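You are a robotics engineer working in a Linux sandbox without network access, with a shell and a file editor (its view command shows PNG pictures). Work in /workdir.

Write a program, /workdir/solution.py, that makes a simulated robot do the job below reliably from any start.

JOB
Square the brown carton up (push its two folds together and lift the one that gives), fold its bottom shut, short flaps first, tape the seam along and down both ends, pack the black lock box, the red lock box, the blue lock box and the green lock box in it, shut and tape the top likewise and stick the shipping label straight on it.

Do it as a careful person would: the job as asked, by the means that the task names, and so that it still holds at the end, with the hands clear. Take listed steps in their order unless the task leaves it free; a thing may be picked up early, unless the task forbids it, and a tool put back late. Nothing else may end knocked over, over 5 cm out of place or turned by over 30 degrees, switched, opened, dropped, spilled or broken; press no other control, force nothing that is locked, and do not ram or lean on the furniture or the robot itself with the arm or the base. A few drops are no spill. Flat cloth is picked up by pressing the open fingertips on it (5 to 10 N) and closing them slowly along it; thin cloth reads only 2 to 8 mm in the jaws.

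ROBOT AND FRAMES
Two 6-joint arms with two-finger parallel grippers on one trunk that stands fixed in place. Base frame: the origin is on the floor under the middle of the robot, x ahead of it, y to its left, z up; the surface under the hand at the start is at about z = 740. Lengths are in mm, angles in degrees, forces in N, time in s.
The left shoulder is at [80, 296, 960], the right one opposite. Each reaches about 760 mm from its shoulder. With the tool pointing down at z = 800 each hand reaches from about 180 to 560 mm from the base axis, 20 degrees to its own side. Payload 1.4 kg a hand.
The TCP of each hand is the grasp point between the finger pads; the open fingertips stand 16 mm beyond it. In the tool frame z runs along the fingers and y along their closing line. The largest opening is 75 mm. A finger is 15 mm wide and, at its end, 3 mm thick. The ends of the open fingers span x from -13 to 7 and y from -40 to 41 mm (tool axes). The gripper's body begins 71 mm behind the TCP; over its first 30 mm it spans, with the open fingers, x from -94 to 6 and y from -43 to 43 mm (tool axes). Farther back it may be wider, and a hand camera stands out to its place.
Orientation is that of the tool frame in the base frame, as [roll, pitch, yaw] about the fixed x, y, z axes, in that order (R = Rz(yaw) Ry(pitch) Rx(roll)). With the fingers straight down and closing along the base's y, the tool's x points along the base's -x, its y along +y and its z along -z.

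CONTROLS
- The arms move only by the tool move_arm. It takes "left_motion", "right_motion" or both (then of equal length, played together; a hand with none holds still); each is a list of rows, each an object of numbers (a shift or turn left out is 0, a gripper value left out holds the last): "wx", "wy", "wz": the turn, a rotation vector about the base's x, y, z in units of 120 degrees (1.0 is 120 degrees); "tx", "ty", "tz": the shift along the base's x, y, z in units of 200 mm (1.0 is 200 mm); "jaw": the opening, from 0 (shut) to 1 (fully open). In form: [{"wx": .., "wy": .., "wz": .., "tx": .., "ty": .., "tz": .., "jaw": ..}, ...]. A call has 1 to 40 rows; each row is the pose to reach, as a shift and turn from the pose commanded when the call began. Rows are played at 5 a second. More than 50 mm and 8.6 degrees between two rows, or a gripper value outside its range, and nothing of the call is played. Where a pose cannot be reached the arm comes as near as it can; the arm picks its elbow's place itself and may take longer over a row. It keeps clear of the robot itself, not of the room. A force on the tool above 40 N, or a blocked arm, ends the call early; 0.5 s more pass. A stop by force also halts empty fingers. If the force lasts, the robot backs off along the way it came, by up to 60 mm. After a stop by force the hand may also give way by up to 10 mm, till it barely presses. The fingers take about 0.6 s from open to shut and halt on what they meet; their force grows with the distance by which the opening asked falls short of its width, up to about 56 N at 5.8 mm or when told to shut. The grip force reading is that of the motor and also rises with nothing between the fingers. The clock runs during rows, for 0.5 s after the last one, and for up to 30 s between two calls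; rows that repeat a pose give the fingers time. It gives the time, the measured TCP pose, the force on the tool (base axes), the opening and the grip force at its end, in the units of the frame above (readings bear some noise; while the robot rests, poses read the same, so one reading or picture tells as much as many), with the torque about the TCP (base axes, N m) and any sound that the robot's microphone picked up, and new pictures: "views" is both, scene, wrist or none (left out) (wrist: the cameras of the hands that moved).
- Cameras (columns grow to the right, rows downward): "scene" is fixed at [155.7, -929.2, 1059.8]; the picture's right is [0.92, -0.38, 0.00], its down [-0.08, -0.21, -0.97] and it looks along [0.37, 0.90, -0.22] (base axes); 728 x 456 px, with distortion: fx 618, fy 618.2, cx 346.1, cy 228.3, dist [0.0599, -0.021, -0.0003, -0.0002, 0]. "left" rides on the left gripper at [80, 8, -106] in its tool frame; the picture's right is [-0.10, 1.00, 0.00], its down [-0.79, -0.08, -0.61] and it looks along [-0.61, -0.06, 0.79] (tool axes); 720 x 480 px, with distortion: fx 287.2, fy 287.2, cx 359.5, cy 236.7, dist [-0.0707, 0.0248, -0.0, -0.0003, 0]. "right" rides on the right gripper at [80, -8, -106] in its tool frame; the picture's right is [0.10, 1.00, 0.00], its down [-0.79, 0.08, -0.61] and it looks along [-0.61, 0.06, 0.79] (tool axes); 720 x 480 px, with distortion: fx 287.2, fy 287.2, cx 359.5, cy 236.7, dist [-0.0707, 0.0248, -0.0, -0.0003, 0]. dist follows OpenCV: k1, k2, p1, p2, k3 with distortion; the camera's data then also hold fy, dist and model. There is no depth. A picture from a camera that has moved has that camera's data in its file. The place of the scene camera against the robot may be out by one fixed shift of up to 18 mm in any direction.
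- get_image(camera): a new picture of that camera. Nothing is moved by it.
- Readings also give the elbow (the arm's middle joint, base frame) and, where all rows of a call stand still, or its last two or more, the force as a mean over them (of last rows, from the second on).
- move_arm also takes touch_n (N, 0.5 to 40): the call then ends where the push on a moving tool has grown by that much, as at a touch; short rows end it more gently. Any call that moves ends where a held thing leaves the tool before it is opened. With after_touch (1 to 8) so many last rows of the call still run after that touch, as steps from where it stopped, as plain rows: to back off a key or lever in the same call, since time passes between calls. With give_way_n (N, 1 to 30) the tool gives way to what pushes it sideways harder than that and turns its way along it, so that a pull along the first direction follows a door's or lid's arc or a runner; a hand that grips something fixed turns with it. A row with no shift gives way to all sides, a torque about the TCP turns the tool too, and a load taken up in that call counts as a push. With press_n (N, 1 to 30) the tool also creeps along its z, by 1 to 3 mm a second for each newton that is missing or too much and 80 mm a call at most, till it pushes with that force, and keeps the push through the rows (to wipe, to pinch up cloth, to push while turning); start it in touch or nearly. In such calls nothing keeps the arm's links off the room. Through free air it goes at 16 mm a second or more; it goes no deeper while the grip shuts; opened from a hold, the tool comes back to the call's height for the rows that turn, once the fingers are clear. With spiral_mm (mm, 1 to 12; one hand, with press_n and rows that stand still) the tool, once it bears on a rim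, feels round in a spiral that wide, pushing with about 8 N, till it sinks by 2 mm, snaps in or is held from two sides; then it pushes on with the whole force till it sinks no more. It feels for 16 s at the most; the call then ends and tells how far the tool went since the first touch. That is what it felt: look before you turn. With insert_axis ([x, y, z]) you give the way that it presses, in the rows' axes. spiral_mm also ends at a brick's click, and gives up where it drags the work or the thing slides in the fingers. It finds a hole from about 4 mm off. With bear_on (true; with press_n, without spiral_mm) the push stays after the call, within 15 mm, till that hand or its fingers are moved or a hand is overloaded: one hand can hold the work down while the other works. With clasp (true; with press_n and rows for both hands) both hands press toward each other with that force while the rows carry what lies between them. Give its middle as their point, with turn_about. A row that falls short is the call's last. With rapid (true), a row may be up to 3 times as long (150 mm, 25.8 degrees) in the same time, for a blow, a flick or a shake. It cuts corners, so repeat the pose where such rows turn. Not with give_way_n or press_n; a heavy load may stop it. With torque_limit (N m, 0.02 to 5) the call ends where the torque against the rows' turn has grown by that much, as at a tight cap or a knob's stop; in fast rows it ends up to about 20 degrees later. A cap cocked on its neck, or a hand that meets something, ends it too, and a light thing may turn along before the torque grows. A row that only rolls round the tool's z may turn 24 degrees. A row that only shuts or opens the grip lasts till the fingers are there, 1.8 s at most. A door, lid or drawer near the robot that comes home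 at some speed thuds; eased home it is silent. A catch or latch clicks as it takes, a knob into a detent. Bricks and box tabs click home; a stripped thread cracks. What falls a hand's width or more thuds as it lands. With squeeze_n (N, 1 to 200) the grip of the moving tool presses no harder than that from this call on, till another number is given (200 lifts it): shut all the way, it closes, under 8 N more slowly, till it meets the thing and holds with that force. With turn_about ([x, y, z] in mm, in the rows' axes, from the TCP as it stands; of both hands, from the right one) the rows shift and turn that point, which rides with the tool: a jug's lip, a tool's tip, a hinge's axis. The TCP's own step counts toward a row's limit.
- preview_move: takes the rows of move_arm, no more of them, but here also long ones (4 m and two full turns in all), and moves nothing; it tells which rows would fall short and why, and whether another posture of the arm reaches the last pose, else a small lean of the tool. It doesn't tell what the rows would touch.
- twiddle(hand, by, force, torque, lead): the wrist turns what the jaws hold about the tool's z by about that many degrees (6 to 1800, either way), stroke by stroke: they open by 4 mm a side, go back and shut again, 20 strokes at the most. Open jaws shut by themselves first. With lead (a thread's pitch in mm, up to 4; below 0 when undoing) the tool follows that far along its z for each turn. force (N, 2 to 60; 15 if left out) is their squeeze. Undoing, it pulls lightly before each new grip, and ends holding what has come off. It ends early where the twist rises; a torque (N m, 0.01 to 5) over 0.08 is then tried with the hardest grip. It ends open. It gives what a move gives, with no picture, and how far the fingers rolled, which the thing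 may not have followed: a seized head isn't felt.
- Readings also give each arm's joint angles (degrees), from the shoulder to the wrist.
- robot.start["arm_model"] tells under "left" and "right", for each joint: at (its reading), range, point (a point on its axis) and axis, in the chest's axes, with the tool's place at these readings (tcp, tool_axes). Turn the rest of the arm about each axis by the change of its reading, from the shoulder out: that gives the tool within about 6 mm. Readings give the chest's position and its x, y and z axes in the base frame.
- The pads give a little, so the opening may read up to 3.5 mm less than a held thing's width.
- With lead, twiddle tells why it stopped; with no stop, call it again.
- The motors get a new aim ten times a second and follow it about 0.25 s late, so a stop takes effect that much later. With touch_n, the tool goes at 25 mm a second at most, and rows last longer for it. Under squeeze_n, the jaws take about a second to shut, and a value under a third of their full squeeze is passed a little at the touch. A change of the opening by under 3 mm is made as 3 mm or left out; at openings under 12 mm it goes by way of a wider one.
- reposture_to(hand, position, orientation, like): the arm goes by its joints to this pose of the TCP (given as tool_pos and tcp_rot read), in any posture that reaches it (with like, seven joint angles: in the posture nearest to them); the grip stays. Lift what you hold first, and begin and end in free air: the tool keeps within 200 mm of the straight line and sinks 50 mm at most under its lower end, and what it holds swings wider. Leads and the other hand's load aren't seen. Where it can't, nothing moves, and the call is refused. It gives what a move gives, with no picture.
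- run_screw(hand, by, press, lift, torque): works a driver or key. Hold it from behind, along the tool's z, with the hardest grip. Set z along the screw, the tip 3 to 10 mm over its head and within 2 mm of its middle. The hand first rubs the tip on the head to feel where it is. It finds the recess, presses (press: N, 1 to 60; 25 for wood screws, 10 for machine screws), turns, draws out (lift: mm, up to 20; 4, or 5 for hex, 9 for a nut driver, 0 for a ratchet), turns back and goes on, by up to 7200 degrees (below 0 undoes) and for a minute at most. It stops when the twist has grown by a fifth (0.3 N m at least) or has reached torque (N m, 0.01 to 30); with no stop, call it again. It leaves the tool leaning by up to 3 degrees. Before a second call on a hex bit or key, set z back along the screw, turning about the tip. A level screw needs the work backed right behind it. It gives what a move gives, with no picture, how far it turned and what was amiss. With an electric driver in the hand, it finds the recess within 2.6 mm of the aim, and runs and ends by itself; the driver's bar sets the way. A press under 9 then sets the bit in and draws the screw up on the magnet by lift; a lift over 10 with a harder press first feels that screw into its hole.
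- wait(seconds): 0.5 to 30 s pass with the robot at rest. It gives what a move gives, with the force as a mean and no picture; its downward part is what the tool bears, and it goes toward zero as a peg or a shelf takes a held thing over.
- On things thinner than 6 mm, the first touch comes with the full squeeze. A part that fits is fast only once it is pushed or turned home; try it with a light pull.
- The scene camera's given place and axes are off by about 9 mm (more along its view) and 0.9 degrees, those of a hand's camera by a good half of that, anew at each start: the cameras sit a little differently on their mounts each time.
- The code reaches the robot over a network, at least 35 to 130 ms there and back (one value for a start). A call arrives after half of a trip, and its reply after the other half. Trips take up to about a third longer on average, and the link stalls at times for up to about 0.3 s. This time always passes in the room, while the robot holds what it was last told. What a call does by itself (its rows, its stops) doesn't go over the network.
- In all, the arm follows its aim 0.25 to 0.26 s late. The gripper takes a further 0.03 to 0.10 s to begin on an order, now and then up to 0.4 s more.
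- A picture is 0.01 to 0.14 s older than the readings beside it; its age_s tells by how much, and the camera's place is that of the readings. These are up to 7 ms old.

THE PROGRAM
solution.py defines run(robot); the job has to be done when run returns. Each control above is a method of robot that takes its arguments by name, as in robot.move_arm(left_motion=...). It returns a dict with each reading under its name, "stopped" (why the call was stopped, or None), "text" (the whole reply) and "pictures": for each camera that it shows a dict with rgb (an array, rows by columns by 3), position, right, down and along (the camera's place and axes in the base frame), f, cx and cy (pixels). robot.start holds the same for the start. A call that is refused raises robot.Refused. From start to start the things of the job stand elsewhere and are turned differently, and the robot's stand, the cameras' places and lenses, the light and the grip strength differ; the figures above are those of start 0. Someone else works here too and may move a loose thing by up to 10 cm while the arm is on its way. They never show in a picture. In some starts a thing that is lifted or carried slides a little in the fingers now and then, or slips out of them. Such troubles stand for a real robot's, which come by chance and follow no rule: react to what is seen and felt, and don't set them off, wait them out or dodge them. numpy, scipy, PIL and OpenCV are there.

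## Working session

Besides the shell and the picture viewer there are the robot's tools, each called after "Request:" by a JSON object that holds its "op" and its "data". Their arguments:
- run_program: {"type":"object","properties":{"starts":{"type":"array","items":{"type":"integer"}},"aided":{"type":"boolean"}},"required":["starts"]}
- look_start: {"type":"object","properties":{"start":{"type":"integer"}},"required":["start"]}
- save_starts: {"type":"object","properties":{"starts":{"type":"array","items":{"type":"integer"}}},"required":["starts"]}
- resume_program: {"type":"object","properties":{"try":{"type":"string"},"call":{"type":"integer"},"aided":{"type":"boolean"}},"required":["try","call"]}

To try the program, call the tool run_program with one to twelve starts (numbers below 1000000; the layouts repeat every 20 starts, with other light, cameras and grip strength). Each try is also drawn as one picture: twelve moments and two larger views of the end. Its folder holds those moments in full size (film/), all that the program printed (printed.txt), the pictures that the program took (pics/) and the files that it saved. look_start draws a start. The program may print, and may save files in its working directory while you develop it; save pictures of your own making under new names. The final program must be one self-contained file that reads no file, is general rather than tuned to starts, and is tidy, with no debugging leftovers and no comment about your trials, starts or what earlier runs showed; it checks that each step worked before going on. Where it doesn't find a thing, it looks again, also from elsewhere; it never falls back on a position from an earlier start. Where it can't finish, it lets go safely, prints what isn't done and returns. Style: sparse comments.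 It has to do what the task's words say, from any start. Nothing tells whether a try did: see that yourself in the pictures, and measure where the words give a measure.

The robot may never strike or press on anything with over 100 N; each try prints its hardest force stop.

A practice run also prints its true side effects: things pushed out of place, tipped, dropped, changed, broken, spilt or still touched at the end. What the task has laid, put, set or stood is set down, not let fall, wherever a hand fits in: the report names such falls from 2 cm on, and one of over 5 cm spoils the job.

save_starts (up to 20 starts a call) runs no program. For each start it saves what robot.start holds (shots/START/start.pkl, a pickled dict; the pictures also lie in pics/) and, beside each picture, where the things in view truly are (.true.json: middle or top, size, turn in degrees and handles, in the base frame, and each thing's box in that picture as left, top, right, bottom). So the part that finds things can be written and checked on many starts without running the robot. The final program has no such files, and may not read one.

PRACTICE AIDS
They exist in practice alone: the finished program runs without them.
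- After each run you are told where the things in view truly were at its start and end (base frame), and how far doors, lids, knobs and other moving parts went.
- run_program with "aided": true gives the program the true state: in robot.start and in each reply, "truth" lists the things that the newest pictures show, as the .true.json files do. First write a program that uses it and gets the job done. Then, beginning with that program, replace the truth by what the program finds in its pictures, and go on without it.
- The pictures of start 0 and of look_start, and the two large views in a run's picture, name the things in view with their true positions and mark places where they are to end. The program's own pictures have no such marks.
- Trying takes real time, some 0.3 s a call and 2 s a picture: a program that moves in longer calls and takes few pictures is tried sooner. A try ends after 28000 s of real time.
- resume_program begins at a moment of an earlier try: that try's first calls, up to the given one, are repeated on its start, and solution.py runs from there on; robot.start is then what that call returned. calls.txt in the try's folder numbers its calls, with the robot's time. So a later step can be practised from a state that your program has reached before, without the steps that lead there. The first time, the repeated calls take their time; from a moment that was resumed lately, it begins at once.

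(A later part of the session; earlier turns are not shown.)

```bash
cd /workdir/dev; cat find.py boxes.py
```

```text
LONG, WIDE, TALL, FLAP, CARD = 223., 153., 91., 75., 3.5
SIDES, WORK_YAW = (0, 90, 180, 270), 39
OPEN, SHUT = (0, 0, 0, 0), (90, 90, 90, 90)


def carton_pose(x, y, yaw, height=None):
    """The middle of the carton's walls, z toward the end that is worked on: standing, or (no height) lying with that end toward the robot."""
    if height is None:
        return pose([x, y, TABLE + (WIDE + CARD) / 2], turn(Z, yaw) @ turn(Y, -90))
    return pose([x, y, TABLE + height], turn(Z, yaw))


def flap_pose(side, angle):
    """A flap's frame in the carton's: origin on its crease, z toward its edge, x outward. Side is the wall's bearing."""
    across, up = (WIDE / 2, TALL / 2) if side % 180 == 0 else (LONG / 2, TALL / 2 - CARD)
    return pose(R=turn(Z, side)) @ pose([across, 0, up], turn(-Y, angle))


def outline(below):
    return np.transpose(combinations([-WIDE / 2 - 2, WIDE / 2 + 2], [-LONG / 2 - 2, LONG / 2 + 2], [-TALL / 2 - below, TALL / 2 + FLAP]))


def carton_blocks(K, flaps, below):
    blocks = {'carton inside': block(K, [-WIDE / 2, -LONG / 2, -TALL / 2 - below], [WIDE / 2, LONG / 2, TALL / 2])}
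    for side, angle in zip(SIDES, flaps):
        half = (LONG if side % 180 == 0 else WIDE) / 2
        blocks[f'carton wall {side}'] = block(K @ flap_pose(side, 0), [-2, -half, -TALL - below], [2, half, 0])
        blocks[f'carton flap {side:03}'] = block(K @ flap_pose(side, angle), [-2, 2 - half, 0], [2, half - 2, FLAP])
    return blocks


def carton_shape(lying, below, shut=False):
    """Values: x, y, yaw, how far the walls are out of square, and the angles of the four flaps."""
    def faces(p):
        c, s = np.cos(np.radians(p[3])), np.sin(np.radians(p[3]))
        out = []
        for side, angle in zip(SIDES, p[4:]):
            half, F = (LONG if side % 180 == 0 else WIDE) / 2, flap_pose(side, 0)
            low = F[2, 3] + TALL / 2 + below - CARD * (side % 180 > 0 and below == FLAP)
            out += [apply(F, rectangle(-low, 0, -half - 1.5, half + 1.5, CARD / 2)[:, ::-1]),
                    apply(flap_pose(side, angle), rectangle(0, FLAP, 2 - half, half - 2, CARD / 2 * shut)[:, ::-1])]
        K = shifted(carton_pose(*p[:3]), (c - 1) * WIDE / 2 * Z) if lying else carton_pose(*p[:3], TALL / 2 + below)
        return apply(K, np.array(out) @ np.array([[c, s, 0], Y, Z]))
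    return Shape(faces, [like_card], 12, [30, 30, 15, 15 if lying else 3 if below == FLAP else .5] + [2 if shut else 12] * 4)


LOOKS = ((330, 330, 1010, 0, 12, 0, 0), (300, 400, 1000, 40, 15, 0, 0), (330, 300, 980, -50, 20, 0, 0), (400, 330, 950, -75, 40, 0, 0),
         (380, 200, 930, -17, 5, 0, 100), (430, 200, 980, -20, 30, -25, 0), (500, 100, 940, -24, 45, 0, 90), (380, 60, 960, -30, 20, 10, 0),
         (320, 120, 1030, -10, 30, 0, 0), (420, 120, 960, 35, 25, 0, 0), (370, 40, 920, -40, 5, 0, -100), (480, 40, 940, -32, 45, 0, -90),
         (330, 240, 920, 0, 25, -30, 0), (370, 440, 990, 25, 5, 0, 0), (190, 530, 1020, 55, 2, 0, 0))
BOX = np.array([95., 56., 36.])
COLOURS = ('black', 'red', 'blue', 'green')


class Seeing(Body):
    """Knows where the things are, and looks for them."""

    def __init__(self, robot):
        super().__init__(robot)
        self.carton, self.taped, self.packed = None, 0, []

    def seen(self, past_load=True):
        views = [self.view(h) for h in HANDS if h in self.reply.get('pictures', {})]
        for view in views:
            arm, other = self.arms[view.hand], self.other(view.hand)
            view.hide_balls(*other.balls(other.now))
            if past_load:
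                view.hide_balls(apply(arm.now, arm.held[:, :3]), arm.held[:, 3] + 6)
        return views

    def sweep(self, looks):
        views = []
        for i in range(len(looks)):
            goals = {}
            for h, k in (('right', i), ('left', (i + len(looks) // 2) % len(looks))):
                x, y, z, yaw, tilt, side, roll = looks[k]
                s = SIDE[h]
                T = pose([60, 300 * s, 0], turn(Z, -s * np.arange(0, 81, 4))) @ pose([x - 60, (y - 300) * s, z], facing(yaw * s, tilt, side * s, roll * s))
                goals[h] = T[np.argmax(block_gap(*self.arms[h].balls(T, 0), *self.blocks['wall']) > 5)]
            self.travel(**goals, hold=2, jaw={h: 0 for h in HANDS}, views='wrist')
            views += self.seen()
        return views

    def survey(self):
        """Pictures of the table from many sides, which also tell how the arms truly stand."""
        self.blocks['unknown'] = block(pose(), [-500, -900, 0], [900, 900, TABLE + 110])
        self.blocks['wall'] = block(pose(), [-500, 410, 0], [1500, 900, 2000])
        views = self.seen()
        for looks in (LOOKS, np.add(LOOKS, [-25, 10, -10, 8, 5, 0, 0])[::2]):
            views += self.sweep(looks)
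            missing = self.take_stock(views) if calibrate(views, self.arms) else ['table']
            if not missing:
                del self.blocks['unknown']
                self.find_gun()
                self.home = self.gun
                return views
        raise Failed('not found: ' + ', '.join(missing))

    def take_stock(self, views):
        def found(shape, z, middle, span, turns, least, count=1):
            plan = Plan(views, TABLE + z)
            fits = [shape.fit([plan], p) for p in shape.search([plan], np.array(middle, float), span, turns, count)]
            return [p for p, share, length in sorted(fits, key=lambda f: f[2]) if share > least], plan

        self.top = table_outline(Plan(views, TABLE, 3.))
        corners = cv2.approxPolyDP(self.top, 15, True)[:, 0].astype(float)
        for a, b in zip(corners, np.roll(corners, -1, 0)):
            if norm(b - a) > 200 and abs(wrap(bearing(b - a) - 160)) < 45:
                self.blocks['wall'] = block(place([*a, bearing(b - a)]), [-1500, -500, 0], [1500, -8, 2000])
        self.boxes, self.label, self.flat, self.gun = {}, None, None, None
        for p in found(LABEL_TOP, 75, [540, 80, -90], (320, 400), np.arange(-90, 90, 7.5), .85, 2)[0]:
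            self.put_label(place(p))
        places, plan = found(BOX_TOP, 36, [480, 60, 0], (340, 420), np.arange(0, 180, 7.5), .85, 8)
        for p in places:
            if self.label is None or norm(p[:2] - self.label[:2, 3]) > 75:
                self.put_box(box_colour([plan], place(p)), place(p))
        for p in found(FLAT_CARTON, 10, [420, -80, 0], 240, np.arange(-90, 90, 5), .65)[0]:
            self.put_flat(place(p))
        for p in found(GUN, 52, [350, -400, 0], (350, 300), np.arange(-90, 90, 6), .4, 2)[0]:
            self.put_gun(place(p))
        some = [v for v in views if v.hand == 'right'][::2]
        p, share, length = LEAFLET.fit(views, LEAFLET.search(some, np.array([680, -320, -110.]), (250, 330), np.arange(-60, 61, 6))[0])
        if share > .4:
            self.blocks['leaflet'] = block(place(p) @ pose(-98 * Y, turn(X, -30)), [-212, 0, -5], [212, 150, 302])
            self.leaflet = place(p)  # dev
        things = {'label': self.label, 'carton': self.flat, 'tape gun': self.gun, **{c + ' box': self.boxes.get(c) for c in COLOURS}}
        return [name for name, F in things.items() if F is None]

    def on_table(self, P):
        """How far inside the table's edge these points lie."""
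        corners = self.top[:, 0].astype(float)
        inward = unit(np.roll(corners, -1, 0) - corners) @ [[0, 1], [-1, 0]]
        return (P[..., :2] @ inward.T - (corners * inward).sum(1)).min(-1)

    def watch(self, target, hands=HANDS, far=330., rise=55., swing=0., skip=(), **options):
        """Pictures of a point, each from as near to the wanted distance and direction as there is room."""
        azimuth, height, roll, out = combinations(np.arange(-60, 61, 15), np.arange(35, 86, 10), np.arange(-60, 61, 20), [.7, .85, 1, 1.2])
        line, goals = turn(-Y, 17) @ Z, {}
        for h in hands:
            other, toward = self.other(h), bearing(target - [60, 300 * SIDE[h], 0])
            R = facing(toward + azimuth, 73 - height) @ turn(line, roll)
            T = pose(target, R) @ pose(-far * out[:, None] * line - [80, 8 * SIDE[h], -106])
            bonus = -np.abs(height - rise) / 3 - np.abs(azimuth - swing * SIDE[h]) / 8 - np.abs(roll) / 10 - 20 * np.abs(out - 1)
            with other.supposing(q=other.joints(goals[other.hand]) if goals else other.q):
                goals.update({h: T[i] for score, i in self.ranked(h, T[:, None], skip, None, bonus, False, 40, 40)[:1]})
        if not goals:
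            return []
        self.travel(**goals, skip=skip, hold=2, views='wrist', **options)
        return self.seen()

    def find(self, name, target, spot, views=(), hands=HANDS, far=330., **options):
        """What spot makes of the given pictures or, failing that, of new ones from several sides."""
        for look in (None, (far, 55, 0), (far + 70, 70, 30), (far + 100, 45, -30)):
            views = self.watch(target, hands, *look, **options) if look else views
            for some in [views] * bool(views) + [[view] for view in views] * (len(views) > 1):
                found = spot(some)
                if found is not None:
                    return found
        raise Failed(f'the {name} cannot be found')

    def find_flat(self, views=()):
        """Like the other finders: true where the thing is still near the place that it was known at."""
        C, spot = self.flat, lambda views: FLAT_CARTON.spot(views, placing(self.flat), (.65, 450))
        self.put_flat(place(self.find('flat carton', apply(C, -75 * Y), spot, views, far=380.)))
        return near(C, self.flat, 12, 4)

    def find_box(self, colour, views=(), hands=HANDS):
        B = self.boxes[colour]
        spot = lambda views: BOX_TOP.spot(views, placing(B), (.8, 130), 130, np.arange(-90, 90, 7.5), lambda p: box_colour(views, place(p)) == colour)
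        self.put_box(colour, place(self.find(colour + ' box', apply(B, 36 * Z), spot, views, hands)))
        return near(B, self.boxes[colour], 12, 8)

    def find_gun(self, views=()):
        F = self.gun
        if not (views and GUN.stays(views, placing(F))):
            spot = lambda views: GUN.spot(views, placing(F), (.65, 300), turns=np.arange(-120, 121, 6))
            self.put_gun(place(self.find('tape gun', apply(F, [-30, 0, 40]), spot, (), ('right',), 300.)))
        return near(F, self.gun, 10, 5)

    @property
    def lying(self):
        return self.carton[2, 2] < .5

    @property
    def shut(self):
        return min(self.flaps.values()) > 80

    @property
    def carton_place(self):
        return np.array([*self.carton[:2, 3], bearing(self.carton[:3, 1]) - 90])

    def put_fitted(self, p, lying, below):
        if not lying and abs(wrap(p[2] - WORK_YAW)) > 90:
            p = np.r_[p[:2], p[2] + 180, p[3], np.roll(p[4:], 2)]
        self.shear = p[3]
        self.put_carton(carton_pose(*p[:3], None if lying else TALL / 2 + below), p[4:], below)

    def find_carton(self, views=(), hands=HANDS):
        K, guess = self.carton, [*self.carton_place, self.shear, *self.flaps.values()]
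        shape = carton_shape(self.lying, self.below, self.shut)
        self.shape = shape  # dev
        if not (views and shape.stays(views, guess)):
            p = self.find('carton', K[:3, 3], lambda views: shape.spot(views, guess, (.6, 400)), (), hands, 380.)
            self.put_fitted(p, self.lying, self.below)
        return near(K, self.carton, 10, 4)

    def inspect_carton(self):
        """Finds the carton however it may have come to rest and however its flaps stand."""
        below = 2 if self.taped else FLAP
        postures = [(self.lying, self.below, self.flaps.values())] + [(False, below, flaps) for flaps in (OPEN, (0, 70, 0, 70), (45, 80, 45, 80))]
        postures += [] if self.packed else [(True, below, OPEN), (False, FLAP, SHUT)]
        merit = lambda fit: fit[1] ** 2 * fit[2]

        def spot(views):
            fits = []
            for lying, below, flaps in postures:
                shape = carton_shape(lying, below, min(flaps) > 80)
                p = shape.spot(views, [*self.carton_place, 0, *flaps], (.3, 300), 140)
                fits += [] if p is None else [(*shape.fit(views, p), lying, below)]
            best = max(fits, key=merit, default=(None, 0))
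            for k in range(4, 8) if fits else ():
                tries = [np.where(np.arange(8) == k, angle, best[0]) for angle in (0, 22, 45, 68, 90)]
                best = max([best] + [(*carton_shape(*best[3:], min(p[4:]) > 80).fit(views, p), *best[3:]) for p in tries], key=merit)
            print('   inspect', self.count, [(round(f[1], 2), round(f[2])) for f in fits], best)  # dev
            return best if best[1] > .6 else None

        p, share, length, lying, below = self.find('carton', self.carton[:3, 3], spot, far=400.)
        self.put_fitted(p, lying, below)
        self.state()  # dev

    def arrive(self, goals, find, **options):
        """Travels to the goals and looks from there whether the thing to be handled is still in its place."""
        self.travel(**goals, hold=2, views='wrist', **options)
        if not find(self.seen()):
            return False
        away = {h: T for h, T in goals.items() if not near(self.arms[h].goal, T, 5, 5)}
        if away:
            self.travel(**away, hold=2, views='wrist', **options)
        return True

    def put_box(self, colour, B):
        self.boxes[colour] = B
        self.blocks[colour] = block(B, BOX * [-.5, -.5, 0], BOX * [.5, .5, 1])

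    def put_gun(self, F):
        self.gun = F
        self.blocks['gun roll'] = block(F, [-19, -47, 0], [89, 61, 58])
        self.blocks['gun handle'] = block(F, [-153, -31, 0], [0, -7, 48])
        self.blocks['gun head'] = block(F, [60, -64, 0], [154, -20, 58])

    def put_label(self, F):
        self.label = F
        self.blocks['feeder'] = block(F, [-60, -33, 0], [60, 86, 75])
        self.blocks['label'] = block(F, [-38, -57, 72], [38, 57, 76])

    def put_flat(self, C):
        self.flat = C
        self.blocks['carton'] = block(C, [-122, -262, 0], [122, 112, 13])

    def put_carton(self, K, flaps=OPEN, below=FLAP):
        for colour in self.packed:
            self.put_box(colour, K @ inv(self.carton) @ self.boxes[colour])
        self.carton, self.flaps, self.below = K, dict(zip(SIDES, flaps)), below
        self.blocks.pop('carton', None)
        self.blocks.update(carton_blocks(K, flaps, below))


BOX_MASS, BOX_GYRATION = .2, 29.
BOX_BALLS = np.array([[x, y, 18, 18] for x in (-30, 0, 30) for y in (-10, 10)] +
                     [[x, y, z, 5] for x in (-43, 0, 43) for y in (-23.5, 23.5) for z in (5, 31)])


def box_grip(lean, offset, way_round=0, depth=17):
    """The tool in a box's frame, its fingers on the long sides."""
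    lean, offset, way_round, depth = np.broadcast_arrays(lean, offset, way_round, depth)
    return pose(R=turn(Z, way_round)) @ tip_at(np.stack([offset, 0 * offset, BOX[2] - depth], -1), turn(-Y, lean) @ axes(-Z, x=X))


LEAN, OFFSET, WAY_ROUND, ASKEW = combinations(np.arange(-60, 61, 10), [-20, 0, 20], [0, 180], np.arange(-24, 25, 8))
BOX_GRIPS = box_grip(LEAN, OFFSET, WAY_ROUND, 20)


def over(T):
    """Short ways down to these tool poses."""
    return np.stack([shifted(T @ pose(-35 * Z), 25 * Z), shifted(T, 24 * Z), T], -3)


def askew(side):
    return pose(18 * Z, turn(X, side)) @ pose(-18 * Z)


class Boxes(Seeing):
    """Finds room on the table and moves the lock boxes."""

    def room_for(self, F, lo, hi, skip):
        """How far a footprint at the places F stays from the other things."""
        P = apply(F[..., None, :, :], ring(rectangle(lo[0], hi[0], lo[1], hi[1], 12), 10))
        return np.min([block_gap(P, 0, *b) for name, b in self.blocks.items() if not name.startswith(('table', *skip))], 0)

    def besides(self, colour):
        return [b for name, b in self.blocks.items() if name not in ('table', colour)]

    def box_gap(self, B, blocks):
        P = apply(B[..., None, :, :], BOX_BALLS[:, :3])
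        return np.min([block_gap(P, BOX_BALLS[:, 3], *b) for b in blocks], 0)

    def choose_work_place(self):
        """Where the carton is to stand, and what has to stay free for it."""
        x, y, yaw = combinations([410, 425, 440], np.arange(-165, -84, 10), [WORK_YAW])
        F = pose(np.c_[x, y, 0 * x + TABLE], turn(Z, yaw))
        skip = ('carton', 'platform', *COLOURS)
        room = np.minimum(self.room_for(F, [-90, -120], [155, 120], skip), 50) + np.minimum(self.room_for(F, [-30, -200], [30, 0], (*skip, 'gun')), 50)
        edge = self.on_table(apply(F[:, None], rectangle(-90, 90, -115, 115))).min(1)
        self.work = F[np.argmax(room + np.minimum(edge, 20) * 3 - np.hypot(x - 425, y + 135) / 3)]
        self.zone = block(self.work, [-95, -125, 0], [155, 125, 36])
        print('work', placing(self.work), room.max(), edge.max())  # dev
        self.make_room([self.zone])

    def make_room(self, blocks):
        for colour in sorted(set(COLOURS) - set(self.packed), key=lambda c: self.box_gap(self.boxes[c], blocks)):
            if self.box_gap(self.boxes[colour], blocks) < 5:
                self.move_box(colour, self.free_places(colour, blocks))

    def free_places(self, colour, avoid=(), grip=None):
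        """Places for a box on the table, best first; with a grip, those at which the right hand can take it so."""
        x, y, yaw = combinations(np.arange(235, 690, 25), np.arange(-385, 400, 25), np.arange(0, 360 if grip is not None else 180, 20))
        B = pose(np.c_[x, y, 0 * x + TABLE], turn(Z, yaw))
        room = self.box_gap(B, [self.zone, *avoid, *self.besides(colour)])
        sides = self.box_gap(B[:, None] @ pose([[0, 30, 0], [0, -30, 0]]), self.besides(colour)).min(1)
        usable = (room > 18) & (sides > 0) & (self.on_table(B[:, :3, 3]) > 60)
        B, bonus = B[usable], np.minimum(room, 50)[usable] / 10
        if grip is None:
            handy = [np.abs(norm(B[:, :2, 3] - [60, 300 * SIDE[h]], axis=1) - 380) / 40 + np.abs(B[:, 1, 3] - 150) / 60 - bonus for h in HANDS]
            return B[np.transpose([np.argsort(cost)[:160:4] for cost in handy]).ravel()]
        return B[[i for score, i in self.ranked('right', over(B @ grip), (colour, 'table'), 75, bonus + np.minimum(B[:, 1, 3], 0) / 25)[:120:2]]]

    def hold_box(self, h, grip):
        self.grip = grip
        self.arms[h].hold(grip, BOX_BALLS, 18 * Z, BOX_MASS)

    def take_box(self, h, colour, grip, side=0):
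        """False where the box is no longer where it was, or is missed."""
        arm, above = self.arms[h], over(self.boxes[colour] @ askew(side) @ grip)[0]
        if not self.arrive({h: above}, lambda views: self.find_box(colour, views), jaw={h: 75}):
            return False
        B, share, length = BOX_TOP.carried([v for v in self.seen() if v.hand == h], self.boxes[colour], [8, 8, 5, .1, .1, 3], np.zeros((1, 6)))
        print('   close', (B - self.boxes[colour])[:3, 3], round(share, 2), round(length))  # dev
        way = over((B if share > .8 and length > 200 else self.boxes[colour]) @ askew(side) @ grip)
        if arm.room(way).min() < 1:
            return False
        self.go(**{h: way[1:]}, speed=60, hold=1)
        if norm(arm.lag) < 12:
            self.stay(h, jaw={h: 0}, hold=4, squeeze_n=20)
        if not 51 < arm.width < 59 + abs(side) / 2.5:
            self.stay(h, jaw={h: 75}, hold=2)
            self.go(**{h: way[1::-1]}, speed=70)
            return False
        del self.blocks[colour]
        self.carrying = colour
        self.hold_box(h, grip)
        self.go(**{h: way[1::-1]}, speed=70, hold=1, views='wrist')
        self.check_box(h)
        return True

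    def check_box(self, h):
        """Looks how the box sits in the fingers."""
        arm = self.arms[h]
        if arm.width < 45:
            raise Failed(f'the {self.carrying} box has left the fingers')
        B, slips = arm.now @ inv(self.grip), [[x, 0, z, 0, 0, 0] for x in (0, -8, 8) for z in (0, -6)]
        seen, share, length = BOX_TOP.carried(self.seen(False), B, [10, 1.5, 5, 1.5, 6, 1.5], slips)
        print('   in hand', self.carrying, (inv(B) @ seen)[:3, 3], rotvec((inv(B) @ seen)[:3, :3]), round(share, 2), round(length))  # dev
        if share > .8 and length > 100:
            along = B @ pose(apply(inv(B) @ seen, 36 * Z) * X)
            self.hold_box(h, inv(along if near(along @ pose(36 * Z), seen @ pose(36 * Z), 5, 6) else seen) @ arm.now)
        self.show_box(h, self.carrying)  # dev

    def holds(self, h, colour, B, count=200):
        """The grips by which a hand can take a box that lies at B, best first."""
        ease = -np.abs(ASKEW) - np.abs(LEAN) / 15 - np.abs(OFFSET) / 10
        return self.ranked(h, over(B @ askew(ASKEW) @ BOX_GRIPS), (colour, 'table'), 75, ease, False, 8, count)

    def plan_move(self, colour, places):
        options = []
        for h in HANDS:
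            found = self.holds(h, colour, self.boxes[colour])
            if not found or not len(places):
                continue
            score, i = np.array(found[:40]).T
            k, j = combinations(np.arange(len(i)), np.arange(2 * len(places)))
            i, goals = i.astype(int)[k], places[j // 2] @ pose(R=turn(Z, 180. * (j % 2)))
            options += [(s, h, BOX_GRIPS[i[n]], ASKEW[i[n]], goals[n])
                        for s, n in self.ranked(h, over(goals @ BOX_GRIPS[i]), (colour, 'table'), 70, score[k] - j / 24, False, count=20)[:1]]
        return max(options, key=lambda o: o[0], default=None)

    def nudge(self, colour):
        """Pushes a box that the fingers cannot take as it lies to where they can. False where no push does that."""
        B, options = self.boxes[colour], []
        azimuth, tilt = combinations(np.arange(-120, 121, 20), np.arange(-20, 61, 10))
        for side, share, length in zip(*combinations(SIDES, [-.7, 0, .7], [25, 50])):
            out, t = heading(side), np.linspace(0, length, 5)
            touch = (out + share * heading(side + 90)) * BOX / 2
            swing = np.degrees(t * np.cross(out, touch)[2] / (BOX_GYRATION ** 2 + touch @ touch))
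            path = B @ pose(touch - t[:, None] * out, turn(Z, swing)) @ pose(-touch)
            gaps = self.box_gap(path, self.besides(colour))
            if gaps.min() < min(gaps[0], 5) - 1 or self.on_table(path[-1, :3, 3]) < 60:
                continue
            held = max([score for h in HANDS for score, i in self.holds(h, colour, path[-1], 1)], default=None)
            tips = touch + np.outer([20, 20, 10 - length, 24 - length, 24 - length], out) + np.outer([65, 18, 18, 18, 65], Z)
            ways = tip_at(apply(B, tips), facing(azimuth, tilt)[:, None])
            for h in HANDS if held is not None else ():
                free = block_gap(*self.arms[h].balls(ways[:, :2], 0), *self.blocks[colour]).min(1) > 2
                options += [(held + score, h, ways[free][i], path[-1], B[:3, :3] @ out)
                            for score, i in self.ranked(h, ways[free], (colour,), 0, -np.abs(tilt[free]) / 10, False, 8, 1)[:1]]
        if not options:
            return False
        score, h, way, goal, out = max(options, key=lambda o: o[0])
        print('nudge', colour, placing(B), placing(goal), h, score, len(options))  # dev
        if self.arrive({h: way[0]}, lambda views: self.find_box(colour, views), jaw={h: 0}):
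            self.go(**{h: way[1]}, speed=60)
            self.go(**{h: way[2]}, speed=30, push={h: -out}, hold=1)
            self.go(**{h: way[3:]}, speed=60, push={h: 0 * Z})
            self.put_box(colour, goal)
            self.find_box(colour)
        return True

    def move_box(self, colour, places):
        """Sets a box down at one of these places, the earlier the better. False where it cannot be done."""
        for attempt in range(5):
            self.park(*HANDS)
            plan = self.plan_move(colour, places)
            if plan is None:
                if not (len(places) and self.nudge(colour)):
                    break
                continue
            score, h, grip, side, goal = plan
            print('move', colour, h, score, side, placing(goal))  # dev
            if self.take_box(h, colour, grip, side):
                self.set_box(h, goal)
                return True
        return False

    def set_box(self, h, goal):
        colour = self.carrying
        self.travel(**{h: over(goal @ self.grip)[0]}, views='wrist')
        self.check_box(h)
        way = over(goal @ self.grip)
        self.go(**{h: way[1:]}, speed=50, hold=1)
        self.release(h, 75)
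        self.put_box(colour, goal)
        self.go(**{h: way[1::-1]}, speed=80, hold=1, views='wrist')
        self.find_box(colour, self.seen())
```

```bash
cd /workdir/dev; cat job.py
```

```text
FLAT_PLACE = np.array([465., -90, 0])
TIP_CORNERS = np.array([[x, y, 16.] for x in (-7, 6.5) for y in (-3, 3)])


class Job(Boxes):
    def on_wall(self, angle, x, R):
        """The fingertips under the fold that rises, in the flat carton's frame."""
        angle = np.asarray(angle, float)
        c, s = np.cos(np.radians(angle)), np.sin(np.radians(angle))
        r, out = np.interp(angle, [0, 45, 90, 110], [154.5, 149, 142, 138]), np.interp(angle, [0, 6, 45, 90], [1, 6, 7, 6])
        p = np.stack([0 * c, -109.5 - r * c - out * s, 4 + r * s - out * c], -1)
        return tip_at(p + x * X, turn(X, np.interp(angle, [20, 90], [0, 10])) @ R)

    def plan_square(self, C):
        """A way for the left fingertips in between the layers and a place for the right ones, in the carton's frame."""
        tilt, side, roll, y = combinations([28, 36, 45], np.arange(-50, 31, 10), [90, -90], [10, 40, 70, 95])
        way = np.array([[-136, 0, 40], [-136, 0, 0], [-114, 0, 0], [-112, 0, 3]]) + y[:, None, None] * Y
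        pins = tip_at(way, facing(0, tilt, side, roll)[:, None])
        borne = np.flatnonzero(self.on_table(apply(C, way[:, -1])) > 8)
        bonus = 4 * (roll > 0) - tilt / 10 - np.abs(side + 15) / 8 - np.abs(y - 40) / 30
        left = self.ranked('left', C @ pins[borne], ('carton', 'table'), 0, bonus[borne], count=40)
        tilt, side, yaw, x = combinations([-10, 0, 10, 20, 30, 40], [3, 10], [-30, -15, 0, 15, 30], [-30, -15, 0, 15, 30])
        R = facing(yaw, tilt, side)
        arcs = self.on_wall([0, 10, 30, 60, 90, 115, 135], x[:, None, None], R[:, None])
        arcs[:, 0, 1, 3] -= 6
        right = self.ranked('right', C @ arcs, ('carton', 'table'), 0, -np.abs(yaw) / 6 - np.abs(tilt - 10) / 12 - np.abs(x + 15) / 20, count=40)
        score, i, j = self.pair({'left': C @ pins[borne][:, [3] * 7], 'right': C @ arcs}, {'left': left, 'right': right})
        print('square', placing(C), left[:1], right[:1], score)  # dev
        return (pins[borne[i]], x[j], R[j]) if score > 18 and self.plan_stand(carton_pose(*placing(C) - [6, 0, 0])) else None

    def flat_place(self):
        """A place to which the flat carton can be drawn and where there is room to square it up."""
        C, outline = self.flat, ([-122, -261], [122, 110], ('carton', 'platform'))
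        moves = np.transpose(combinations(np.arange(-100, 221, 20), np.arange(-100, 161, 20), np.arange(-40, 41, 10)))
        goals = pose(apply(C, -75 * Y) + moves * [1, 1, 0], turn(Z, moves[:, 2]) @ C[:3, :3]) @ pose(75 * Y)
        room = self.room_for(goals, *outline)
        cost = norm(moves * [1, 1, 3], axis=1) / 2 + norm((np.array([placing(G) for G in goals]) - FLAT_PLACE) * [1, .7, 2.5], axis=1) - 3 * np.minimum(room, 25)
        usable = (room > 8) & (goals[:, 0, 3] > 448) & (self.on_table(apply(goals, [-122, 40, 0])) > 20)
        least = min(self.room_for(C, *outline) - 2, 8)
        free = (G for G in goals[usable][np.argsort(cost[usable])[:200]] if self.room_for(blend(C, G, np.linspace(0, 1, 8)), *outline).min() > least)
        return next((G for G, attempt in zip(free, range(8)) if self.plan_square(G) and self.plan_square(shifted(G, -12 * X))), None)

    def slide_flat(self):
        """Moves the boxes that are in the way, then the flat carton to a better place."""
        zone = block(place(FLAT_PLACE), [-150, -261, 0], [122, 110, 36])
        order, blocks = sorted(COLOURS, key=lambda c: self.box_gap(self.boxes[c], [zone])), self.blocks
        for count in range(5):
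            self.blocks = {name: b for name, b in blocks.items() if name not in order[:count]}
            G, self.blocks = self.flat_place(), blocks
            if G is not None:
                break
        else:
            raise Failed('no room to square the carton up')
        print('clear', order[:count])  # dev
        for colour in order[:count]:
            self.move_box(colour, self.free_places(colour, [block(G, [-190, -270, 0], [130, 150, 36])]))
        self.find_flat()
        self.drag_flat(G)
        self.put_flat(G)
        self.find_flat()

    def drag_flat(self, G):
        """Spread fingertips, pressed on the flat carton, draw it to G."""
        C = self.flat
        azimuth, tilt, x, y = combinations(np.arange(-120, 121, 20), np.arange(-20, 61, 10), [-25, 0, 25], [-110, -75, -40])
        holds = inv(C) @ tip_at(apply(C, np.c_[x, y, 0 * x + 8]), facing(azimuth, tilt))
        ways = shifted(blend(C, G, [0, 0, .5, 1, 1]) @ holds[:, None], np.outer([50, 0, 0, 0, 50], Z))
        ease = -np.abs(tilt) / 5 - np.hypot(x, y + 75) / 15
        self.park(*HANDS)
        found = [(score, h, i) for h in HANDS for score, i in self.ranked(h, ways, ('carton', 'table'), 70, ease, False, 8, 20)]
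        if not found:
            raise Failed('the flat carton is out of reach')
        score, h, i = max(found)
        print('drag', placing(C), placing(G), h, score, azimuth[i], tilt[i], x[i], y[i])  # dev
        way, along = ways[i], unit(ways[i, 3, :3, 3] - ways[i, 1, :3, 3] + 1e-6)
        self.travel(**{h: way[0]}, jaw={h: 70})
        self.go(**{h: shifted(way[1], 3 * Z)}, speed=60)
        self.go(**{h: way[1]}, rows=4, push={h: -8 * Z})
        self.stay(h, push={h: 2 * along - 8 * Z})
        self.go(**{h: way[2:4]}, speed=40, spin=15, hold=1)
        for pull in (3.5, 5, 6.5, 8):
            if self.arms[h].lag @ along > 4:
                self.go(**{h: way[3]}, rows=3, push={h: pull * along - 8 * Z}, hold=1)
        self.stay(h, push={h: 0 * Z})
        self.go(**{h: way[4]})

    def pin_down(self, pin, height):
        """The left fingertips feel for the table, then slide in over the lower layer. Gives how high they then rest."""
        self.go(left=pin[0], speed=60)
        self.go(left=shifted(pin[1], 5 * Z), speed=50)
        self.go(left=pin[1], rows=4, push={'left': -12 * Z})
        table = self.left.tip[2]
        lift = (np.clip(table - TABLE, -1, 4) + height) * Z
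        self.go(left=shifted(pin[1], lift + 4 * Z), rows=3, push={'left': 0 * Z})
        self.go(left=shifted(pin[1], lift), hold=1)
        self.go(left=shifted(pin[2], lift), speed=25)
        self.go(left=pin[3], rows=4, push={'left': -12 * Z})
        print('pin', height, round(table - TABLE, 1), round(self.left.tip[2] - table, 1), apply(inv(self.flat), self.left.tip))  # dev
        return self.left.tip[2] - table

    def raise_walls(self, x, R, toward):
        """Lifts the far fold, over the upright until the walls stay square. False where they do not follow."""
        C, shape, squared = self.flat, carton_shape(True, FLAP), False
        at = lambda *angles: C @ self.on_wall(angles, x, R)
        start = shifted(at(0)[0], -6 * C[:3, 1])
        self.go(right=start, speed=60)
        self.go(right=at(0), speed=10, push={'right': 4 * unit((toward - start[:3, 3]) * [1, 1, 0])})
        self.go(right=at(6, 12, 20, 30), speed=35)
        self.go(right=at(40, 50, 60), speed=60, push={'right': C[:3, 1]})
        self.state()  # dev
        for hold in (55, 90, 120):
            self.go(right=at(*np.linspace(60, 138, 8)[1:]), speed=110, hold=hold, push={'right': -Z})
            self.go(left=self.left.goal, right=at(*np.linspace(138, 60, 8)[1:]), speed=70, hold=2, push={'right': 0 * Z}, views='wrist')
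            views = self.seen()
            fits = [shape.fit(views, [*placing(C @ pose(WIDE / 2 * np.sin(np.radians(s)) * Y)), s, 0, 0, 0, 0]) for s in range(-28, 21, 8)]
            p, share, length = max(fits, key=lambda f: f[1] * f[2])
            print('walls', p, share, length, self.wall_angle())  # dev
            squared = share > .55 and length > 600
            if not squared or p[3] > -2:
                break
        if squared:
            self.shear = p[3]
            self.put_carton(carton_pose(*p[:3]))
        return squared

    def square(self):
        """Holds the lower layer down and lifts the fold that gives."""
        height = 4.5
        for attempt in range(12):
            if self.carton is not None:
                return self.find_carton()
            plan = self.plan_square(self.flat)
            if plan is None:
                self.slide_flat()
                continue
            pin, x, R = plan
            self.make_room([block(self.flat, [-130, -115, 0], [155, 115, 36])])
            goals = {'left': self.flat @ shifted(pin[0], 40 * Z), 'right': self.flat @ shifted(self.on_wall(0, x, R), [0, -6, 90])}
            if not self.arrive(goals, self.find_flat, jaw={h: 0 for h in HANDS}):
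                continue
            pin = self.flat @ pin
            rise = self.pin_down(pin, height)
            squared = 1.3 < rise < 5.2 and self.raise_walls(x, R, pin[3, :3, 3])
            self.go(left=shifted(pin[3], -70 * pin[3, :3, 2]), right=self.above('right', 40), push={'left': 0 * Z})
            if not squared:
                height = np.clip(height + (1.3 if rise < 1.3 else -1), 2.5, 7.5)
                self.find_flat()
        raise Failed('the carton cannot be squared up')

    def on_flap(self, side, angles, along, R, r=62.):
        """Tool poses with the shut fingertips on the outside of a flap."""
        F = self.carton @ flap_pose(side, np.asarray(angles, float))
        return tip_at(apply(F, np.stack(np.broadcast_arrays(6., along, r), -1)), R, [-1.5, 0, 12])

    def plan_stand(self, K, below=FLAP, sag=4.):
        """The carton's way from lying to standing at the work place, the hand for it and that hand's way."""
        goal, t = carton_pose(*placing(self.work), TALL / 2 + below), np.linspace(0, 1, 9)[1:]
        start = bearing(K[:3, 1]) - 90
        y, swing, roll, off = combinations([-50, -25, 0, 25, 50], [-55, -45, -30, -15, 0, 15, 30, 45, 55], [90, -90], [0, -10, -20])
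        path = pose(blend(K, goal, t)[:, :3, 3], turn(Z, start + np.interp(t, [.2, 1], [0, wrap(bearing(goal[:3, 0]) - start, 180)])) @ turn(Y, 90 * t - 90))
        path = shifted(path, (TABLE + np.interp(t, [.3, .6], [0, 15]) - apply(path[:, None], outline(below))[..., 2].min(-1))[:, None] * Z)
        end = pose(goal[:3, 3], path[-1:, :3, :3])
        grips = pose(y[:, None] * Y + 54 * Z, turn(X, swing) @ DOWN @ turn(Z, roll))
        first = K @ pose(flap_pose(0, 0)[:3, 3]) @ pose(54 * Z, turn(-Y, off)) @ pose(-54 * Z) @ grips
        carried = np.r_[path, end, end] @ flap_pose(0, np.r_[np.interp(t, [0, .4], [-12, -sag]), -sag, 0]) @ grips[:, None]
        ways = np.concatenate([(first @ pose(-55 * Z))[:, None], first[:, None], carried, carried[:, -1:] @ pose(-45 * Z)], 1)
        flaps, found = [b for name, b in carton_blocks(K, (0, 0, 0, 0), below).items() if 'flap' in name], []
        for h in HANDS:
            free = np.flatnonzero(np.min([block_gap(*self.arms[h].balls(first, 30), *b) for b in flaps], 0) > 2)
            bonus = (off / 4 - np.abs(y) / 20 - np.abs(swing) / 20)[free]
            found += [(score, h, free[i]) for score, i in self.ranked(h, ways[free], ('carton', *COLOURS), 20, bonus, count=40)]
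        score, h, i = max(found, default=(-99, None, 0))
        self.info = round(score, 1), y[i], swing[i], roll[i], off[i]  # dev
        return (path, h, ways[i]) if score > -3 else None

    def stand_up(self):
        """Takes the lying carton by its upper long flap, lets it swing under the hand and stands it at the work place."""
        plan = self.plan_stand(self.carton, self.below)
        if plan is None:
            if not self.shift_carton(self.work @ pose(36 * X)):
                raise Failed('no hold to stand the carton up by')
            return
        path, h, way = plan
        print('stand', h, self.info)  # dev
        self.make_room([block(K, *outline(self.below)[[0, -1]]) for K in path])
        self.park(self.other(h).hand)
        if not self.arrive({h: way[0]}, self.find_carton, jaw={h: 36}):
            return
        self.go(**{h: way[1]}, speed=60)
        self.stay(h, jaw={h: 0}, hold=4, squeeze_n=25)
        if 1 < self.arms[h].width < 6:
            self.put_carton(carton_pose(*placing(self.work), TALL / 2 + self.below), below=self.below)
            self.go(**{h: way[2:-3]}, speed=100, spin=30, hold=3)
            self.go(**{h: way[-3]}, speed=30)
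            self.go(**{h: way[-2]}, spin=20, hold=2)
            self.state(self.arms[h].width)  # dev
            if self.arms[h].width < 1:
                raise Failed('the carton has left the fingers')
        self.stay(h, jaw={h: 36}, hold=3)
        self.go(**{h: self.arms[h].goal @ pose(-45 * Z)}, speed=80)
        self.find_carton()

    def clasp(self, path, legs, goal, below, force=11.):
        """Takes the carton's end walls between two fingertips at the first of these frames and carries it through the others. False where out of reach."""
        azimuth, tilt, roll = combinations(np.arange(-60, 61, 15), np.arange(30, 80, 7), np.arange(0, 360, 15))
        ways, ranks, points = {}, {}, {}
        for h, s in SIDE.items():
            R = facing(azimuth - 90 * s, tilt, 0, roll)
            depth = s * R[:, 1] @ TIP_CORNERS.T
            points[h], depth = TIP_CORNERS[depth.argmin(1)], np.sort(depth, 1)
            holds = tip_at(s * LONG / 2 * Y, R, points[h])
            aside = shifted(holds, 25 * s * Y)
            ways[h] = np.concatenate([path @ holds[:, None], path[[0, -1]] @ aside[:, None]], 1)
            body = hand_balls(h, 0)
            off = s * apply(holds[:, None], body[:, :3])[..., 1] - body[:, 3] - LONG / 2
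            free = np.flatnonzero((off > .1 * (16 - body[:, 2]) - 4).all(1))
            bonus = 6 * np.minimum(depth[:, 1] - depth[:, 0], 1.5) - np.abs(azimuth) / 20 - np.maximum(tilt - 58, 0)
            ranks[h] = [(score, free[i]) for score, i in self.ranked(h, ways[h][free], ('carton', *self.packed), 0, bonus[free], count=40)]
        score, *chosen = self.pair(ways, ranks)
        if chosen[0] is None:
            return False
        print('lay', score, [(azimuth[i], tilt[i], roll[i]) for i in chosen], [r[0] for r in ranks.values()])  # dev
        at = lambda k: {h: ways[h][i, k] for h, i in zip(HANDS, chosen)}
        inward = lambda k, n: {h: -n * s * path[k, :3, 1] for h, s in SIDE.items()}
        if not self.arrive(at(-2), self.find_carton, jaw={h: 0 for h in HANDS}):
            return True
        for h, i in zip(HANDS, chosen):
            self.arms[h].point = points[h][i]
        self.go(**at(0), speed=25)
        for leg, hold in (([0], 1), *legs):
            self.go(**at(leg), speed=28, spin=12, rows=8, push=inward(leg[-1], force), hold=hold)
            self.state(self.count, self.left.lag, self.right.lag)  # dev
            if abs(norm(self.left.tip - self.right.tip) - LONG) > 18:
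                raise Failed('the carton has left the fingertips')
        self.go(**at(len(path) - 1), rows=6, push=inward(-1, 0))
        self.go(**at(-1), speed=50)
        self.left.point = self.right.point = TIP
        self.put_carton(goal, OPEN if below != self.below else self.flaps.values(), below)
        self.find_carton()
        return True

    def shift_carton(self, F):
        """Slides the carton over the table to a place."""
        height = max(self.carton[2, 3], TABLE + 70)
        start = place(self.carton_place)
        self.make_room([self.zone])
        return self.clasp(shifted(blend(start, F, [0, .5, 1]), (height - TABLE) * Z), [([1, 2], 2)], F @ inv(start) @ self.carton, self.below)

    def lay_down(self, pivot=-40.):
        """Lifts the standing carton off its middle, so that it swings over, and lays it down with its open end near."""
        goal = carton_pose(*placing(self.work @ pose(36 * X)))
        path = blend(self.carton @ pose(pivot * X), goal @ pose(-pivot * X, turn(Y, 90)), [0, .3, .4, 1, 1])
        path[1:-1, 2, 3] = TABLE + np.array([156, 178, 134])
        self.make_room([self.zone])
        if not (self.clasp(path, [([1, 2], 8), ([3, 4], 0)], goal, 2) or self.shift_carton(self.work)):
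            raise Failed('no hold to turn the carton by')

    def set_up(self):
        """Brings the carton to stand at the work place, with the end that is to be worked on up."""
        for attempt in range(8):
            if self.lying:
                self.stand_up()
            elif self.taped and self.below == FLAP:
                self.lay_down()
            elif near(place(self.carton_place), self.work, 45, 10) or not self.shift_carton(self.work):
                return
        raise Failed('the carton does not stand in its place')
```

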